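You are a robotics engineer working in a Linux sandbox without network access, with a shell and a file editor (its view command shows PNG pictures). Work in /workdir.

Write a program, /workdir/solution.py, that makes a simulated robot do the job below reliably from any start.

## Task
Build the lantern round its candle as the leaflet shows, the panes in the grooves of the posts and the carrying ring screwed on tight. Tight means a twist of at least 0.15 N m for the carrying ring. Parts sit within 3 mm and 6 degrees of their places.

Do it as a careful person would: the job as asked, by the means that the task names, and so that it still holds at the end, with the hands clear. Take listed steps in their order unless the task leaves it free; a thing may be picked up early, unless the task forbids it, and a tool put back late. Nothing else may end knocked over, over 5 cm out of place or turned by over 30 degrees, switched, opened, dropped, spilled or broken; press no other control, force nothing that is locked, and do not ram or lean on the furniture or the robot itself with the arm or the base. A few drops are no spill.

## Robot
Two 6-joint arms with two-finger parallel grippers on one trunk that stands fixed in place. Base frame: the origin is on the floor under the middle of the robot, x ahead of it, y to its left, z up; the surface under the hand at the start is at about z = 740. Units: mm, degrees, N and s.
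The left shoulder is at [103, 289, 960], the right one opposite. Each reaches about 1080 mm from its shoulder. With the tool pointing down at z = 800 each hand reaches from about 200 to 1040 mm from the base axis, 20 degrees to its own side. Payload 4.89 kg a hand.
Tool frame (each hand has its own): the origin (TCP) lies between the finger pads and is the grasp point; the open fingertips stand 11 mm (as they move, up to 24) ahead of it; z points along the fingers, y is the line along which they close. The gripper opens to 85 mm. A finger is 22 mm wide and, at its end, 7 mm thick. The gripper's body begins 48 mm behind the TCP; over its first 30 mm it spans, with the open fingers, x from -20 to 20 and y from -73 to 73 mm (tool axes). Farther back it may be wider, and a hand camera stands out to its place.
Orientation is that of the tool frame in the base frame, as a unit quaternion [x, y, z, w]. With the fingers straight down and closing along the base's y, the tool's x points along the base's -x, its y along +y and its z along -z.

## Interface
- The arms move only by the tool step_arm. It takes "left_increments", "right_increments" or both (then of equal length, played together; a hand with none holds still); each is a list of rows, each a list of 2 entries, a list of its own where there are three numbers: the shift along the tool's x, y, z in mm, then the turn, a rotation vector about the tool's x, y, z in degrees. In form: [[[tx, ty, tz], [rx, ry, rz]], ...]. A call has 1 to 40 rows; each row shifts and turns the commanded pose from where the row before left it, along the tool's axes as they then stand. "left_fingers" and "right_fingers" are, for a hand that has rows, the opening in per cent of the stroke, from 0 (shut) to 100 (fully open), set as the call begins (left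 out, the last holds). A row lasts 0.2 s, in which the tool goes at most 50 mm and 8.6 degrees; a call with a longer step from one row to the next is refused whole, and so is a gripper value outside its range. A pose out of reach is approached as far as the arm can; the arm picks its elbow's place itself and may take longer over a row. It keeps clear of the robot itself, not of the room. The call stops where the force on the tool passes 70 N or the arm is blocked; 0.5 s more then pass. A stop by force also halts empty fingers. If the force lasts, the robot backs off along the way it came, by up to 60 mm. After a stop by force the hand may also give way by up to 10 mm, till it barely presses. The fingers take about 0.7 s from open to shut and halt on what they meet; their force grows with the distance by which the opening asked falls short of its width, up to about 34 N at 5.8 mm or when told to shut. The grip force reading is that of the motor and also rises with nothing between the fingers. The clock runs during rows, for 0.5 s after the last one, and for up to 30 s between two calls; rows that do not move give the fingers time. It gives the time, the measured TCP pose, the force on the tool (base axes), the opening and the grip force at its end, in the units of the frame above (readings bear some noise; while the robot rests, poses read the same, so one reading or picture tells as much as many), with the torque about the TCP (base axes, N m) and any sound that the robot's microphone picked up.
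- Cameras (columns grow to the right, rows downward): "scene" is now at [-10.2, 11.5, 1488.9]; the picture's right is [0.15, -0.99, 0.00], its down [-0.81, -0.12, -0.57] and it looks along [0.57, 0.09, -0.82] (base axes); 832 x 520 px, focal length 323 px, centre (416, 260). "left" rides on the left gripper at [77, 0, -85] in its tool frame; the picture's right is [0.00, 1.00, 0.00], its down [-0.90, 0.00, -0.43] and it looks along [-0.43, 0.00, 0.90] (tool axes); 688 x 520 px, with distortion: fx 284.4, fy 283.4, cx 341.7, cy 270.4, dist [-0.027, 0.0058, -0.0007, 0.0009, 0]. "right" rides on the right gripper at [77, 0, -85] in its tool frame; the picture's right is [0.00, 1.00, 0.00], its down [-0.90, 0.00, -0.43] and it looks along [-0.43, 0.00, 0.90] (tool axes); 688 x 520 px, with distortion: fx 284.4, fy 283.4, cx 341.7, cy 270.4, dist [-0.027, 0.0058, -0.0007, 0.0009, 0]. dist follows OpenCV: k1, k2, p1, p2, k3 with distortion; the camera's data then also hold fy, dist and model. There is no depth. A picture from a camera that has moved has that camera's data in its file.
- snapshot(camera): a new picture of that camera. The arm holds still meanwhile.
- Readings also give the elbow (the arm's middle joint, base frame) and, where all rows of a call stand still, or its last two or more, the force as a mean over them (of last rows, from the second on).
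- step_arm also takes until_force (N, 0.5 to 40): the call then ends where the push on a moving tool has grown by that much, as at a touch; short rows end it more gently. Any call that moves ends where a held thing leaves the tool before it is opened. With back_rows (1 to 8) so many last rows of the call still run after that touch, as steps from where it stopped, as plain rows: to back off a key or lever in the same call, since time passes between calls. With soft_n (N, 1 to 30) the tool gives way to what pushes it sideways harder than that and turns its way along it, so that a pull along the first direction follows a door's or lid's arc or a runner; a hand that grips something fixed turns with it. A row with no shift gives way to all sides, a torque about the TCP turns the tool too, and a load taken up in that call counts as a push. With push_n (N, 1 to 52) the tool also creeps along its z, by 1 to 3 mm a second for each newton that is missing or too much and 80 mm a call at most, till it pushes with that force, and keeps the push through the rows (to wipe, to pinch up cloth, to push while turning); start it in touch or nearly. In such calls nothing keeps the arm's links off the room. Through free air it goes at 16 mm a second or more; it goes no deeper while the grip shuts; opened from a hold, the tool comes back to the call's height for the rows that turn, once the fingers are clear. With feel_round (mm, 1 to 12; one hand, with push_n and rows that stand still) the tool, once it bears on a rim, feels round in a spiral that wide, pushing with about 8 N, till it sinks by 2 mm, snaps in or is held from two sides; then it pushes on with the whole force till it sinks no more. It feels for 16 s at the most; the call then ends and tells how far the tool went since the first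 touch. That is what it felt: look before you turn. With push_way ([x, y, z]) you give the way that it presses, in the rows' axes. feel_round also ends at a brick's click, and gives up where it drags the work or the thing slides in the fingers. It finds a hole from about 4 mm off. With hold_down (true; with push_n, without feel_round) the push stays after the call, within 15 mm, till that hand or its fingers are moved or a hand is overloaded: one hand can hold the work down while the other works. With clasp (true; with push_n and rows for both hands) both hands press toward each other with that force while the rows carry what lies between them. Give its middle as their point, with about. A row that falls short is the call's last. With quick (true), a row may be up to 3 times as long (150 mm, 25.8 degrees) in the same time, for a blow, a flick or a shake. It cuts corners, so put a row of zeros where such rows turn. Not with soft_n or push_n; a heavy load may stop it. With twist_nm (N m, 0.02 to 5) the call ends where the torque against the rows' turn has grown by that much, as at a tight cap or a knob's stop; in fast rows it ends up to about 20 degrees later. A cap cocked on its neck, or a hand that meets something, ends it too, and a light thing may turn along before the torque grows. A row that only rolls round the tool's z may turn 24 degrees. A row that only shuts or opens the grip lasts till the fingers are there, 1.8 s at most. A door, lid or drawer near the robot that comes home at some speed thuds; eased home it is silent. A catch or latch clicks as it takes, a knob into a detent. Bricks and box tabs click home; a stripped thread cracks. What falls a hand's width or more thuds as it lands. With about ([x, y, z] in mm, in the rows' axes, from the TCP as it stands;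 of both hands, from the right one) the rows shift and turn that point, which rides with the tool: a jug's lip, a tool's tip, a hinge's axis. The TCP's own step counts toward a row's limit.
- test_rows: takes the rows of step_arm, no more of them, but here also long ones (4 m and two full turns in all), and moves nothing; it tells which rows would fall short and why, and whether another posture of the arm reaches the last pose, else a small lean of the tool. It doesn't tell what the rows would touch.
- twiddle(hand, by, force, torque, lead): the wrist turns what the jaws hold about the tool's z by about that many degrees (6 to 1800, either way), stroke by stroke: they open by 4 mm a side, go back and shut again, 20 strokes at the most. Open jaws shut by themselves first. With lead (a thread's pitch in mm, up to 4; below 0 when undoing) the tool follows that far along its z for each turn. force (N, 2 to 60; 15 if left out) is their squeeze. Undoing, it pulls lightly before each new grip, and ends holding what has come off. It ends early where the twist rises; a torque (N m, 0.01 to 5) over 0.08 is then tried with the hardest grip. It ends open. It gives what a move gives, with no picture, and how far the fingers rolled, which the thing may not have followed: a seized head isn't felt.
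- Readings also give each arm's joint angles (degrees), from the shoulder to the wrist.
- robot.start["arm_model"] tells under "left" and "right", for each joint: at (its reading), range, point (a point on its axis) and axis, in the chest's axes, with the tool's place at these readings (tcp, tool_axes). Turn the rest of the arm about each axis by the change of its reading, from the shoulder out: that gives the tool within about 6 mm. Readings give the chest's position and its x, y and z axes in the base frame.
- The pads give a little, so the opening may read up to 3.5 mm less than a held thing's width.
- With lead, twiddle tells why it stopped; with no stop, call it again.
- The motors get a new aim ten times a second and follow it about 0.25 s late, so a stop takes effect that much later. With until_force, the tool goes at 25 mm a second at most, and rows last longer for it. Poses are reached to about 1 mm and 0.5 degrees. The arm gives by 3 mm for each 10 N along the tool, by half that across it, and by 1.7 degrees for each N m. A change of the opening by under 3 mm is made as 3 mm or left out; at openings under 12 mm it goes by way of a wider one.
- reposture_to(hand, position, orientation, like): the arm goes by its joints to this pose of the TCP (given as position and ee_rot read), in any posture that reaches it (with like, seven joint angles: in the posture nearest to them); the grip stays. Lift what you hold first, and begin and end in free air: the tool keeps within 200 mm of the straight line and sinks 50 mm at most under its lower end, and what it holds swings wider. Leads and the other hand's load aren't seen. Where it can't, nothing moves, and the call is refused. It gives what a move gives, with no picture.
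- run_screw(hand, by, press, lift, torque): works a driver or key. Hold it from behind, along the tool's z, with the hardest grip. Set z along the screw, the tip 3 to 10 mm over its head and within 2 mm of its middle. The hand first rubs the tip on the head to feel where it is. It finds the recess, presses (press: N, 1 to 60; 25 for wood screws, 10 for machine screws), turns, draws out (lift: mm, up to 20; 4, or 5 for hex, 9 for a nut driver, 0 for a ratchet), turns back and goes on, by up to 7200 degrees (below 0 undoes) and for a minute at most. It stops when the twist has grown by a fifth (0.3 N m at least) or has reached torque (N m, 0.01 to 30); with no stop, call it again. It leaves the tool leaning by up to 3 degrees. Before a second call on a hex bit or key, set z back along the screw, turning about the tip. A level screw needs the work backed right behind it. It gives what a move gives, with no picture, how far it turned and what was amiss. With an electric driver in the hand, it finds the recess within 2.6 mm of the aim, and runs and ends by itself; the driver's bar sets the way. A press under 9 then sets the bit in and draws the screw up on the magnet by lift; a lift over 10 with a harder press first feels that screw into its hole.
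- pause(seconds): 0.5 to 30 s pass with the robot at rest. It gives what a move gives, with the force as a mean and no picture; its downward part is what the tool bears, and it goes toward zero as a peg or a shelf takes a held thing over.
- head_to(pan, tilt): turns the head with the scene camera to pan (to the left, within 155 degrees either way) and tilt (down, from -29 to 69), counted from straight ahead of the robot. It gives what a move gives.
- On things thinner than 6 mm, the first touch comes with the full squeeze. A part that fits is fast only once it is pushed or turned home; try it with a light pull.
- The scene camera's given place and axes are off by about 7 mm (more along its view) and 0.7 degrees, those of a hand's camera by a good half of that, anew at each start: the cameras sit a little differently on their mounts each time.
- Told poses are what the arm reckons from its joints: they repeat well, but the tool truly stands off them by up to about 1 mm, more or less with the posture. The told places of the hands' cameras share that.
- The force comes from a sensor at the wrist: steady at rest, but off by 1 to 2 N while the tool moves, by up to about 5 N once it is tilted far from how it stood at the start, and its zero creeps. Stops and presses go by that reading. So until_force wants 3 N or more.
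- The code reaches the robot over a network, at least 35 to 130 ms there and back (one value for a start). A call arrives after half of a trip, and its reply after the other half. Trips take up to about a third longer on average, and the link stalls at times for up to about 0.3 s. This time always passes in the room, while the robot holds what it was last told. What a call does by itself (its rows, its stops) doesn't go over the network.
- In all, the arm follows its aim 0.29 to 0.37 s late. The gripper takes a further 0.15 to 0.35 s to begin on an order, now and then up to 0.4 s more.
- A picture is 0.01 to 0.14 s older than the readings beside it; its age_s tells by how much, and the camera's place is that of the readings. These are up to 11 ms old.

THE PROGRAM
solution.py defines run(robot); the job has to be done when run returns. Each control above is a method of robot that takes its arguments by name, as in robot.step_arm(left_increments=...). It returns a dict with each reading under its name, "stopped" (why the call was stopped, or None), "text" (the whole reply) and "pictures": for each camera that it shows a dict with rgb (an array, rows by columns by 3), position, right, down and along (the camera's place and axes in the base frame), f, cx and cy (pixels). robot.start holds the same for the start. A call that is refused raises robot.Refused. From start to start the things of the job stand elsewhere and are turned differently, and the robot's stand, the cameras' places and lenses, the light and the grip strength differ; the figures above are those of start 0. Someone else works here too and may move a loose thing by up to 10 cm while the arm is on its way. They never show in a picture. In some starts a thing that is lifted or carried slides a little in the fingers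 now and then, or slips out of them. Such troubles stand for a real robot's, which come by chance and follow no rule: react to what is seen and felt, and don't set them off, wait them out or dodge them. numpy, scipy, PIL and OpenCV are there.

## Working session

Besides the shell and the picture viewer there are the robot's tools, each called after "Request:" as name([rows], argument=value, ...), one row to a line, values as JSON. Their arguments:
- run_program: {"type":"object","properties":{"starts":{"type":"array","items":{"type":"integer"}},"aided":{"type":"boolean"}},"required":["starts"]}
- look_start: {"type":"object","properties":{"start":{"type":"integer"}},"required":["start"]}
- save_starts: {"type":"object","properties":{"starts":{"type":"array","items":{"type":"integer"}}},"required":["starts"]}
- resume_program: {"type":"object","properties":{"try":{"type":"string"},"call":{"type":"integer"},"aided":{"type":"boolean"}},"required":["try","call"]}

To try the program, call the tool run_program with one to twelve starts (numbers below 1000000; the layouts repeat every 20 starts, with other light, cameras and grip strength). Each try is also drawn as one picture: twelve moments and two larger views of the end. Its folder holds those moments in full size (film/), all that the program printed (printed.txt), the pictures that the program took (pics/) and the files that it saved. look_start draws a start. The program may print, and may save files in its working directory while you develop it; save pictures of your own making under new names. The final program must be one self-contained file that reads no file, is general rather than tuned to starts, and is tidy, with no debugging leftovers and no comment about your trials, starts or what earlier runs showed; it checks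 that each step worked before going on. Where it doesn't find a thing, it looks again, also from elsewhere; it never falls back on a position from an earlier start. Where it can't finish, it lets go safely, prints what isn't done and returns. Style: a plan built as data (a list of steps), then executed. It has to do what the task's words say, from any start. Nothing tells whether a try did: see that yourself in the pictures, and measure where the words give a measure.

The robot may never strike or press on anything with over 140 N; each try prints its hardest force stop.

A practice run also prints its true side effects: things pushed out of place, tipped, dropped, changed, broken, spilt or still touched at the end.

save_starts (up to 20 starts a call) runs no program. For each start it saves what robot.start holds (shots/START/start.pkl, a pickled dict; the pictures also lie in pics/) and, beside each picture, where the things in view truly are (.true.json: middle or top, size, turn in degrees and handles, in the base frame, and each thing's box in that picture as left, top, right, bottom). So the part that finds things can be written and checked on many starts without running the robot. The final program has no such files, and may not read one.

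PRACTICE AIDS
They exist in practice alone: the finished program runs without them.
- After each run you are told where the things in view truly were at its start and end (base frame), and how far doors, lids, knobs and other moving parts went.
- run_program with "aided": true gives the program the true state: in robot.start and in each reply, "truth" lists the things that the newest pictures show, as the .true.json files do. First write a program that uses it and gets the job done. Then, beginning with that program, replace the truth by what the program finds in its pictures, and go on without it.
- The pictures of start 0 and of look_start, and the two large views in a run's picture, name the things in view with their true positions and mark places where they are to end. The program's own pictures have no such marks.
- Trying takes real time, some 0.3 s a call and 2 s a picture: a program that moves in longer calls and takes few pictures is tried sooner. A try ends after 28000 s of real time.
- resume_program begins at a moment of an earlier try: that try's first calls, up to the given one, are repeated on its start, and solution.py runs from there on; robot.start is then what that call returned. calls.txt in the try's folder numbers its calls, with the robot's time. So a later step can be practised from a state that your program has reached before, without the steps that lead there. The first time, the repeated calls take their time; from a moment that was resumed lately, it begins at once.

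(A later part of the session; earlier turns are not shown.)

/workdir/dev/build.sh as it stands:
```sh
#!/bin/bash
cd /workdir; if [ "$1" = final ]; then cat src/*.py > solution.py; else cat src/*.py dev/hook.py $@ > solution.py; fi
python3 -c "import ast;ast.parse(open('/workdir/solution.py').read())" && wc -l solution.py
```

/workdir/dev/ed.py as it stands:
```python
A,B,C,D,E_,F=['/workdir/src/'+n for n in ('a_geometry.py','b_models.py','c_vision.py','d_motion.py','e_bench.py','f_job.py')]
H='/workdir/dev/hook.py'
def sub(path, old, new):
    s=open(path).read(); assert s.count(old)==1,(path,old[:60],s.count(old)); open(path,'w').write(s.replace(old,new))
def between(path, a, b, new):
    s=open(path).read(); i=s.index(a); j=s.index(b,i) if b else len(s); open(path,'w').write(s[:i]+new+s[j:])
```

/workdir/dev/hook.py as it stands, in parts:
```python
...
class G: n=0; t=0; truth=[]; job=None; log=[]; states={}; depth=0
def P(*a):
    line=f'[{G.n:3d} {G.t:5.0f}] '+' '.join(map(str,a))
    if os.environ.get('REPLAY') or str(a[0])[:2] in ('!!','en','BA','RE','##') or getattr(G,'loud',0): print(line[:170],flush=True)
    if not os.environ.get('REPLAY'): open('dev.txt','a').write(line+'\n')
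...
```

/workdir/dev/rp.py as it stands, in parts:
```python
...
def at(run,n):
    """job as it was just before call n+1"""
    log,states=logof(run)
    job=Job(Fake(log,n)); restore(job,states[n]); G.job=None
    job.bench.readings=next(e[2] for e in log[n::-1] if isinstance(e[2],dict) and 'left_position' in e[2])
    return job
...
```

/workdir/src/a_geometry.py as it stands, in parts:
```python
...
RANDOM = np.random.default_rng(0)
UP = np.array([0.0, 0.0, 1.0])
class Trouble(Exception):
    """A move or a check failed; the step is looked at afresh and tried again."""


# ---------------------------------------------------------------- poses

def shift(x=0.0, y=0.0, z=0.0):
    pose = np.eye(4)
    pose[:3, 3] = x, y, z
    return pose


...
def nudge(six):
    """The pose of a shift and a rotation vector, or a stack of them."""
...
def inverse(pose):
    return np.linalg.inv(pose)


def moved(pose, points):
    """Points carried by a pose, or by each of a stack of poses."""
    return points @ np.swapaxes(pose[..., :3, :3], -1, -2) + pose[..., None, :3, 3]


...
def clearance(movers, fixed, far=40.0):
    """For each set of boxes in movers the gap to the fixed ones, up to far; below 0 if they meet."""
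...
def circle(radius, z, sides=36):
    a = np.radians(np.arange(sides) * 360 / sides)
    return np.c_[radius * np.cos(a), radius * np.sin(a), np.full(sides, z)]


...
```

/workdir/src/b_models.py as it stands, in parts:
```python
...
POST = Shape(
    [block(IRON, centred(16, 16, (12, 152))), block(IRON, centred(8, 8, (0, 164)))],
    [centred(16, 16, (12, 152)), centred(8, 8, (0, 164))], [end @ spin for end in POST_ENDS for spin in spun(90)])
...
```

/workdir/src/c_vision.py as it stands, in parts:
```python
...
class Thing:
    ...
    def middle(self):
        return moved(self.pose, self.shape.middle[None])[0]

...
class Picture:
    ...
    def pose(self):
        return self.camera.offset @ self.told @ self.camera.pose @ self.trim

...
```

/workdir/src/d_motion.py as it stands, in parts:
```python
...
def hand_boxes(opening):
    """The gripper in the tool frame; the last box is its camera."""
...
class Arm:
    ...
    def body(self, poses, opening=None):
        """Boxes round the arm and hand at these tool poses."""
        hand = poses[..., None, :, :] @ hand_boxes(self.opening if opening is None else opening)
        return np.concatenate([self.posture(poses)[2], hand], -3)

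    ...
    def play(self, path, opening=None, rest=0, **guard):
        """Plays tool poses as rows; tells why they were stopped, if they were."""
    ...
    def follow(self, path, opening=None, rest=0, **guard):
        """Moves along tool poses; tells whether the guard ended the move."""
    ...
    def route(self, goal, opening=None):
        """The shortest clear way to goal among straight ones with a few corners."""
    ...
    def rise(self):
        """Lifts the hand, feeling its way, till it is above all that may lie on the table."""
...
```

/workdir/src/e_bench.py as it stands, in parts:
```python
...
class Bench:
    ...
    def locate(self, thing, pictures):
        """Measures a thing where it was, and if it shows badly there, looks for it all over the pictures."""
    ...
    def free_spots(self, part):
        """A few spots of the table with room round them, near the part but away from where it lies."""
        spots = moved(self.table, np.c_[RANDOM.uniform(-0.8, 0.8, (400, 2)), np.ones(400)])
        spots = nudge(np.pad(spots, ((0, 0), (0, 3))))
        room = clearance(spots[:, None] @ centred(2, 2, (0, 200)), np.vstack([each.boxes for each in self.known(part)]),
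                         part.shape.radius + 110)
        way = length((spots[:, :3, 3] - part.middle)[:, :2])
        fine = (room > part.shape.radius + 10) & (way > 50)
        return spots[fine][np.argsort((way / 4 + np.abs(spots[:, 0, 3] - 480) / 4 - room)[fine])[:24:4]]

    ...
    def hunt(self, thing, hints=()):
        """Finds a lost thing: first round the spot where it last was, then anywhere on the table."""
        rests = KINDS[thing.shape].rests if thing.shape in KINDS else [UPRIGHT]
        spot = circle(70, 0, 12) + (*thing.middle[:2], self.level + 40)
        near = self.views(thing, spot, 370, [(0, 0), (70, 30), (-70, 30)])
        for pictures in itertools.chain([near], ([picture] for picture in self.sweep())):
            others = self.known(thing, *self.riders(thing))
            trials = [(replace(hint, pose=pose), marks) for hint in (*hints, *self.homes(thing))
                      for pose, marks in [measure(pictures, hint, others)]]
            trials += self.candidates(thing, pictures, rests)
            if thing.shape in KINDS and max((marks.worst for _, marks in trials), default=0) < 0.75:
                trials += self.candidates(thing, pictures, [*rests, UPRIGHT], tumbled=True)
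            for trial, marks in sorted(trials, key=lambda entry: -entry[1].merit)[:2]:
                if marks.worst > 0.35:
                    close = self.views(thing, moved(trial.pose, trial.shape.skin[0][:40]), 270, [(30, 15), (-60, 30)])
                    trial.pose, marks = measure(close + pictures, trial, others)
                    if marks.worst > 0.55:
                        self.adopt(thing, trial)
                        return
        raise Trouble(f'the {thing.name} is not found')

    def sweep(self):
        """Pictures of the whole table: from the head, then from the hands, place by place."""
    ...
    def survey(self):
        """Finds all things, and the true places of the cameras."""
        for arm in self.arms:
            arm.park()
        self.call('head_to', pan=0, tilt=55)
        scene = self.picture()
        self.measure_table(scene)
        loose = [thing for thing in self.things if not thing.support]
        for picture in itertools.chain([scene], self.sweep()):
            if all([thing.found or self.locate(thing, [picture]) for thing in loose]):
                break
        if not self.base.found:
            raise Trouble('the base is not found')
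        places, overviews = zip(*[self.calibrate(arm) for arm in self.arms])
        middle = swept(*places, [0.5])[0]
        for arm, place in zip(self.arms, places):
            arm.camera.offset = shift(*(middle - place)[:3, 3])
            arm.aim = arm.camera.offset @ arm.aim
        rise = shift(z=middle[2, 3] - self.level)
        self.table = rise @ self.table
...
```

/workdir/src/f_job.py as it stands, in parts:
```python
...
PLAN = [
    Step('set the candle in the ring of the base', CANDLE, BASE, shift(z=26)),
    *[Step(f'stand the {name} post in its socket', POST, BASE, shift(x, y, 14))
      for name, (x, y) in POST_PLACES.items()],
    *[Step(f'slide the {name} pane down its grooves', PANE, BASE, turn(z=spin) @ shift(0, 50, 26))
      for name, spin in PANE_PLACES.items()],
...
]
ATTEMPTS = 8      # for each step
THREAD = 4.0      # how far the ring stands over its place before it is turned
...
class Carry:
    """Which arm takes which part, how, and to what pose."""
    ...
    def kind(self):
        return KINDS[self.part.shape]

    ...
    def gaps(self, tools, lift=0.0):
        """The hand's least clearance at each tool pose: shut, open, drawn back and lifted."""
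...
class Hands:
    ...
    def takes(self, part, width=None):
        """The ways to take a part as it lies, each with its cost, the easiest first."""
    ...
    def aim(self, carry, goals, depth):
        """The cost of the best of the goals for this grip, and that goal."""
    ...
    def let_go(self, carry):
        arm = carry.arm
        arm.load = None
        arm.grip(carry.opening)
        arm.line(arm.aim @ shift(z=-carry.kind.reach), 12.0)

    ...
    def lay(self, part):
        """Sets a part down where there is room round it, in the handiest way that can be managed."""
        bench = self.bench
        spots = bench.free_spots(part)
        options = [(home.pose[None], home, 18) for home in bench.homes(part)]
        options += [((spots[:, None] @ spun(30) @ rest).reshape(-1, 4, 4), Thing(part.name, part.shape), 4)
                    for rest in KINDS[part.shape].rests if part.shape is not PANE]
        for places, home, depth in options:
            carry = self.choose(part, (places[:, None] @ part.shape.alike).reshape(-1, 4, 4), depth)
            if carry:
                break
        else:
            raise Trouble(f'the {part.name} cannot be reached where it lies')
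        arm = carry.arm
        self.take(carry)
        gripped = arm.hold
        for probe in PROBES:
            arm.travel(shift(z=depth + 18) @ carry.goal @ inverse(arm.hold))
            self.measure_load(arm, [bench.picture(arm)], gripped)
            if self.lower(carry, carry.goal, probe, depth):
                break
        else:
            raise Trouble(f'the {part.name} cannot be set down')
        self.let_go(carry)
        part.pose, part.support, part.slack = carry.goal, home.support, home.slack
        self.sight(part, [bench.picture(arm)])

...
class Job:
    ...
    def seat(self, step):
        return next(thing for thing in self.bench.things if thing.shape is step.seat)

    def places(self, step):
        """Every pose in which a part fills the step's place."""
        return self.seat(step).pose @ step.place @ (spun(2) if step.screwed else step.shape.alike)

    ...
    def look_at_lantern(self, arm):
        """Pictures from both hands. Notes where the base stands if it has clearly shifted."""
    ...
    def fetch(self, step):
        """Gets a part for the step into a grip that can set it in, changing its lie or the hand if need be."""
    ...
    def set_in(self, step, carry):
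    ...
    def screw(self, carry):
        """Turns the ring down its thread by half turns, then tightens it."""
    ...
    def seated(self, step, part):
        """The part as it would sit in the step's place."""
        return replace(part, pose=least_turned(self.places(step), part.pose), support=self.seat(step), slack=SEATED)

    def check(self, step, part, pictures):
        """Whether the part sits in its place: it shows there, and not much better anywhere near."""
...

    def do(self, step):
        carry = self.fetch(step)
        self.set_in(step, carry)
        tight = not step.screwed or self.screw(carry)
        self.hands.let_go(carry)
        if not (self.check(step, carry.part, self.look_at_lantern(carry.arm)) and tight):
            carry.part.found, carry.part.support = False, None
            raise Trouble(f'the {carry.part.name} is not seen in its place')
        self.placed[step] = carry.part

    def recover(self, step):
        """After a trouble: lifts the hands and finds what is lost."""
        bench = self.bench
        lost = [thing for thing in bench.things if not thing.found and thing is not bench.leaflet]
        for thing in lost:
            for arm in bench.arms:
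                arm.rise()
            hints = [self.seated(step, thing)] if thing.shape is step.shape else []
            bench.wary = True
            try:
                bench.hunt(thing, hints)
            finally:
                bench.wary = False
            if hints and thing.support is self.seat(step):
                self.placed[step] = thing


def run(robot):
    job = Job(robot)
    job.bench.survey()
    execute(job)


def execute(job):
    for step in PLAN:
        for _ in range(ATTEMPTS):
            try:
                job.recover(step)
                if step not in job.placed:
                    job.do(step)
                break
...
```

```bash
wrap(Hands,'measure_load',after=lambda r,j,arm,pics,g: f'in hand seen {_rel(arm,G.fitted,g)} used {_rel(arm,arm.load.pose,g)[:3]} ag {MK(_agree(G.pics,replace(arm.load,pose=G.fitted),j.bench.known(arm.load)))}{tr(arm.load)}')
def _mb(j,arm): G.base=j.bench.base.pose
wrap(Job,'look_at_lantern',_mb,lambda r,j,arm: f'BASE MOVED {six(j.bench.base.pose)}' if j.bench.base.pose is not G.base else None)
wrap(Arm,'feel',after=lambda r,a,goal,force,*x,**k: f'feel {"touch" if r else "free"} z {a.pose[2,3]:.1f} left {length(goal[:3,3]-a.pose[:3,3]):.1f} F {a.reading("wrist_force")}' if r or a.load else None)
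wrap(Hands,'lower',after=lambda r,h,c,g,p,d: None if r else f'miss {p}')
wrap(Hands,'lay',before=lambda h,t: f'lay {t.name}')
wrap(Hands,'hand_over',before=lambda h,t,*a: f'## hand over {t.name}')
wrap(Job,'check',after=lambda r,j,s,t,pics: f'check {r} {MK(G.marks[-2])} free {MK(G.marks[-1])}{tr(t)}')
wrap(Arm,'follow',after=lambda r,a,path,*x,**k: f'twist {a.reading("moment")[2]:.2f} roll {a.posture(a.pose)[1]:.0f} z {a.pose[2,3]:.1f} o {a.opening}' if k.get('rest')==2 or 'twist_nm' in k else None)
for _c,_n in ((Arm,'travel'),(Arm,'park'),(Arm,'line'),(Job,'set_in'),(Job,'screw'),(Job,'fetch'),(Job,'watch'),(Job,'recover')): wrap(_c,_n)
'''+s[b:]
s=s.replace("carry=job.carry and (b.arms.index(job.carry.arm),ix(job.carry.part),vars(job.carry.grip).copy(),job.carry.goal))","carry=(c:=job.hands.carry) and (b.arms.index(c.arm),ix(c.part),vars(c.grip).copy(),c.goal))")
s=s.replace("job.carry=c and","job.hands.carry=c and")
open(H,'w').write(s)
E
dev/build.sh; cat > tmp/q.py <<'E'
exec(open('/workdir/dev/rp.py').read())
import time
for sh,k in KINDS.items(): print(len(k.grips),end=' ')
def show(c): return c and f'{c.arm.name} cost {c.grip.cost:.0f} w {c.grip.width} tilt {angle((c.part.pose@c.grip.pose)[:3,2],-UP):.0f}->{angle((c.goal@c.grip.pose)[:3,2],-UP):.0f} goal {six(c.goal)} gap {c.gaps((c.part.pose@c.grip.pose)[None])}'
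for run,n,k in (('025_start0',269,11),('025_start9',79,1),('025_start12',249,10),('025_start14',263,11),('025_start8',285,11),('025_start3',33,0),('025_start3',69,1),('025_start3',174,6)):
    j=at(run,n); b=j.bench; h=j.hands; step=PLAN[k]; t0=time.time(); h.carry=None
    for a in b.arms: a.load=None
    if run=='025_start9':
        j2=at(run,80); b.things[8:12]=b.things[8:12]; j=j2; b=j.bench; h=j.hands; b.wary=False
    spare = [t for t in b.things if t.shape is step.shape and t not in j.placed.values()]
    part = min(spare, key=lambda t: (t.support is not None, length(t.middle - b.base.middle)))
    goals = shift(z=THREAD) @ j.places(step)[::8] if step.screwed else j.places(step)
    c=h.choose(part,goals,KINDS[step.shape].depth,7 if step.screwed else None); print('\n',run,part.name,part.middle,len(h.takes(part)),show(c),round(time.time()-t0,1))
    if not c:
        spots=b.free_spots(part); print(spots[:,:2,3].round().tolist())
        for rest in KINDS[part.shape].rests:
            c=h.choose(part,((spots[:, None] @ spun(30) @ rest).reshape(-1,1, 4, 4)@part.shape.alike).reshape(-1,4,4),4); print('  lay',show(c),round(time.time()-t0,1))
    if part.shape in (POST,PANE):
        g=h.takes(part)[0][1]; m=h.meeting(g,goals,KINDS[part.shape].depth); print('  meet',g.arm.name,g.grip.cost,m and six(m[0]),round(time.time()-t0,1))
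E
python3 tmp/q.py
```

```text
1894 solution.py
408 536 364 216 216 86 
 025_start0 carrying ring [522.7 -19.6 749.4] 7 None 0.1
[[516.0, -107.0], [447.0, -134.0], [475.0, -75.0], [469.0, -67.0], [445.0, -253.0], [515.0, -292.0]]
  lay None 0.2
  lay right cost 474 w 38 tilt 17->17 goal [469.5 -67.2 754.6  59.  102.2  81.8] gap [4.5] 0.6

 025_start9 post [658.6  86.6 748.9] 56 left cost 330 w 16 tilt 45->45 goal [540.1 -48.6 754.9  -0.   -0.3  89.9] gap [2.5] 0.9
  meet left 330 None 2.2

 025_start12 vent hood [ 423.2 -171.3  746.5] 57 right cost 240 w 52 tilt 15->15 goal [489.5 -50.4 965.5   0.    0.   -0.1] gap [2.6] 1.2

 025_start14 carrying ring [ 456.8 -380.5  749.5] 34 None 0.1
[[452.0, -311.0], [506.0, -434.0], [455.0, -240.0], [461.0, -203.0], [447.0, -189.0], [525.0, -162.0]]
  lay left cost 336 w 38 tilt 46->57 goal [ 452.4 -311.4  741.3    0.     0.   -60. ] gap [2.2] 0.6
  lay right cost 440 w 38 tilt 0->0 goal [ 506.5 -434.3  754.8  -78.5  -78.5   62.9] gap [5.7] 1.0

 025_start8 carrying ring [523.3 -54.9 749.3] 48 None 0.1
[[530.0, -174.0], [489.0, -291.0], [608.0, -204.0], [602.0, -131.0], [657.0, -152.0], [517.0, -389.0]]
  lay right cost 336 w 38 tilt 46->57 goal [ 530.3 -173.7  741.1   -0.    -0.   -90. ] gap [2.2] 1.0
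  lay right cost 336 w 38 tilt 46->46 goal [ 530.3 -173.7  754.5   59.   102.2   81.8] gap [2.6] 2.5

 025_start3 candle [ 703.6 -156.9  785.1] 293 right cost 0 w 50 tilt 0->0 goal [590.4 -99.6 766.6   0.1   0.1  -0. ] gap [31.1] 0.9

 025_start3 post [490.2  89.3 838.6] 202 left cost 0 w 16 tilt 0->0 goal [ 640.3 -149.6  754.4    0.1    0.1   -0. ] gap [20.5] 0.5
  meet left 0 None 1.8

 025_start3 pane [ 591.4 -149.6  836.3] 93 right cost 0 w 4 tilt 0->0 goal [640.4 -99.6 766.5   0.1   0.   90. ] gap [21.6] 0.2
  meet right 0 None 0.8
```

```bash
cd /workdir; cat > tmp/q2.py <<'E'
exec(open('/workdir/dev/rp.py').read())
j=at('025_start9',80); b=j.bench; h=j.hands; b.wary=False; h.carry=None
step=PLAN[1]; part=min([t for t in b.things if t.shape is POST],key=lambda t:t.support is not None); goals=j.places(step); depth=12
for _,giver in h.takes(part)[:40:8]:
    count=1500; bench=b
    poses = nudge(np.c_[RANDOM.uniform((380, -250, 300), (680, 250, 420), (count, 3)) + bench.level * UP, Rotation.random(count, 0).as_rotvec(degrees=True)]) @ shift(*-part.shape.middle)
    tools = poses @ giver.grip.pose
    g=giver.gaps(tools); print(giver.arm.name,giver.grip.cost,(tools[:,2,2]<.3).sum(),(g>30).sum(),(g>-99).sum(),end=' | ')
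    poses = poses[(tools[:, 2, 2] < 0.3) & (g > 30)]
    for grip in [grip for grip in giver.kind.grips if grip.cost == 0][::2]:
        taker = Carry(giver.arm.other, part, grip); cost,_=h.aim(taker,goals,depth); tools=poses@grip.pose; fine=(tools[:, 2, 2] < 0.3) & (taker.gaps(tools) > 30)
        cl=[clearance(taker.arm.body((p@grip.pose)[None],taker.opening),giver.arm.body((p@giver.grip.pose)[None],giver.opening)).min() for p in poses[fine]]
        print(round(cost,0),fine.sum(),np.round(max(cl,default=-99)),end='; ')
    print()
E
python3 tmp/q2.py
```

```text
left 330 991 402 406 | 84.0 162 -17.0; 106.0 156 -17.0; 120.0 42 40.0; 99.0 40 40.0; 
left 384 1021 442 448 | 84.0 97 40.0; 106.0 89 40.0; 120.0 99 1.0; 99.0 91 1.0; 
left 370 1033 432 444 | 84.0 68 40.0; 106.0 65 40.0; 120.0 152 -1.0; 99.0 149 -1.0; 
left 408 1021 447 455 | 84.0 101 40.0; 106.0 88 40.0; 120.0 99 0.0; 99.0 90 0.0; 
right 384 1021 432 451 | 85.0 96 40.0; 104.0 108 40.0; 119.0 86 1.0; 100.0 92 1.0; 
```

```bash
cd /workdir; python3 - <<'E'
exec(open('/workdir/dev/ed.py').read())
sub(F,"""            taker = Carry(giver.arm.other, part, grip)
""","""            taker = Carry(giver.arm.other, part, grip)
            if clearance(grip.pose @ hand_boxes(taker.opening), giver.grip.pose @ hand_boxes(giver.opening)) < 12:
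                continue
""")
sub(E_,"(way / 4 + np.abs(spots[:, 0, 3] - 480) / 4 - room)","(way + np.abs(spots[:, 0, 3] - 480) - 8 * room)")
E
python3 tmp/q.py | grep -A3 "post \|pane \|start0"; dev/build.sh
```

```text
 025_start0 carrying ring [522.7 -19.6 749.4] 7 None 0.1
[[516.0, -107.0], [447.0, -134.0], [480.0, -222.0], [456.0, -262.0], [376.0, -161.0], [551.0, -106.0]]
  lay None 0.2
  lay right cost 474 w 38 tilt 17->17 goal [ 516.1 -107.3  754.6   59.   102.2   81.8] gap [4.5] 0.4
--
 025_start9 post [658.6  86.6 748.9] 56 left cost 330 w 16 tilt 45->45 goal [540.1 -48.6 754.9  -0.   -0.3  89.9] gap [2.5] 0.5
  meet left 330 [ 526.6  194.4 1136.    56.2  153.    40.8] 0.8

 025_start12 vent hood [ 423.2 -171.3  746.5] 57 right cost 240 w 52 tilt 15->15 goal [489.5 -50.4 965.5   0.    0.   -0.1] gap [2.6] 0.7
--
 025_start3 post [490.2  89.3 838.6] 202 left cost 0 w 16 tilt 0->0 goal [ 640.3 -149.6  754.4    0.1    0.1   -0. ] gap [20.5] 0.3
  meet left 0 [ 430.9  135.1 1119.8  -96.1   44.4  -41.6] 0.6

 025_start3 pane [ 591.4 -149.6  836.3] 93 right cost 0 w 4 tilt 0->0 goal [640.4 -99.6 766.5   0.1   0.   90. ] gap [21.6] 0.2
  meet right 0 [ 427.1  -22.9 1150.1   18.   111.2  -56.3] 0.5
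1896 solution.py
```

```bash
cd /workdir; python3 - <<'E'
exec(open('/workdir/dev/ed.py').read())
sub(A,'''    """A move or a check failed; the step is looked at afresh and tried again."""
''','''    """A move or a check failed; the step is looked at afresh and tried again."""
    weight = 1


class Stuck(Trouble):
    """A trouble that trying again will hardly cure."""
    weight = 4
''')
sub(E_,"raise Trouble(f'the {thing.name} is not found')","raise Stuck(f'the {thing.name} is not found')")
sub(F,"raise Trouble(f'the {part.name} cannot be reached","raise Stuck(f'the {part.name} cannot be reached")
sub(E_,"""        spot = circle(70, 0, 12) + (*thing.middle[:2], self.level + 40)
""","""        last = np.clip(moved(inverse(self.table), thing.middle[None]), (-0.8, -0.8, 4), (0.8, 0.8, 4))
        spot = moved(self.table, last) + circle(70, 0, 12)
""")
sub(E_,"""        loose = [thing for thing in self.things if not thing.support]
        for picture in itertools.chain([scene], self.sweep()):
            if all([thing.found or self.locate(thing, [picture]) for thing in loose]):
                break
""","""        missing = [thing for thing in self.things if not thing.support]
        for picture in itertools.chain([scene], self.sweep()):
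            missing = [thing for thing in missing if not self.locate(thing, [picture])]
            if not missing:
                break
""")
between(F,"    def do(self, step):",None,'''    def do(self, step):
        self.find_lost(step)
        if step in self.placed:
            return
        carry = self.fetch(step)
        self.set_in(step, carry)
        tight = not step.screwed or self.screw(carry)
        self.hands.let_go(carry)
        if not (self.check(step, carry.part, self.look_at_lantern(carry.arm)) and tight):
            carry.part.found, carry.part.support = False, None
            raise Trouble(f'the {carry.part.name} is not seen in its place')
        self.placed[step] = carry.part

    def find_lost(self, step):
        """Lifts the hands and finds whatever has been dropped or moved. A part may turn up in its place."""
        bench = self.bench
        for thing in bench.things:
            if not thing.found and thing is not bench.leaflet:
                for arm in bench.arms:
                    arm.rise()
                hints = [self.seated(step, thing)] if thing.shape is step.shape else []
                bench.wary = True
                try:
                    bench.hunt(thing, hints)
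                finally:
                    bench.wary = False
                if hints and thing.support is self.seat(step):
                    self.placed[step] = thing

    def stand_down(self):
        """Sets down what is still held and takes the hands out of the way."""
        if self.hands.holding:
            persist(self.hands.lay, self.hands.carry.part)
        for arm in self.bench.arms:
            persist(arm.rise)
            persist(arm.park)


def persist(action, *arguments):
    """Tries an action till it works or the patience is used up; tells whether it worked."""
    patience = PATIENCE
    while patience > 0:
        try:
            action(*arguments)
            return True
        except Trouble as trouble:
            print(f'Trouble: {trouble}')
            patience -= trouble.weight
    return False


def run(robot):
    job = Job(robot)
    if persist(job.bench.survey):
        execute(job)


def execute(job):
    for step in PLAN:
        if not persist(job.do, step):
            break
    job.stand_down()
    undone = [step.title for step in PLAN if step not in job.placed]
    print('Not done: ' + '; '.join(undone) if undone else 'The lantern is built.')
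''')
sub(F,"ATTEMPTS = 8      # for each step","PATIENCE = 8      # troubles borne in one step")
sub(H,"(Job,'recover')","(Job,'find_lost')")
sub(H,"def P(*a):","_print=print\ndef print(*a,**k):\n    if not str(a[0] if a else '').startswith(('Trouble:','Not done')): _print(*a,**k)\ndef P(*a):")
E
cat > dev/inject.py <<'E'
# forced drops for practising the recovery
_set_in=Job.set_in
def _inj(job,step,carry):
    rng=G.__dict__.get('rng') or np.random.default_rng(int(abs(job.bench.base.pose[:2,3].sum())*1000)); G.rng=rng
    done=G.__dict__.get('injected') or {}; G.injected=done
    if done.get(step,0)<1 and rng.random()<CHANCE.get(carry.part.name,0):
        done[step]=1; arm=carry.arm
        path=arm.route(shift(z=carry.kind.depth+14)@carry.goal@inverse(arm.hold)); f=rng.uniform(0.1,1)
        arm.follow(path[:max(1,int(f*len(path)))])
        P(f'## DROP {carry.part.name} at {f:.2f} {carry.part.middle}')
        arm.play(np.array([arm.aim]*6),carry.grip.width+14)
        lost,arm.load=arm.load,None; lost.found=False
        raise Trouble('dropped')
    done[step]=1
    return _set_in(job,step,carry)
Job.set_in=_inj
E
echo "CHANCE={'candle':.5,'post':.35,'pane':0,'roof':.4,'vent hood':.4,'carrying ring':.3}" > tmp/ch.py; dev/build.sh dev/inject.py tmp/ch.py
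```

```text
1939 solution.py
```

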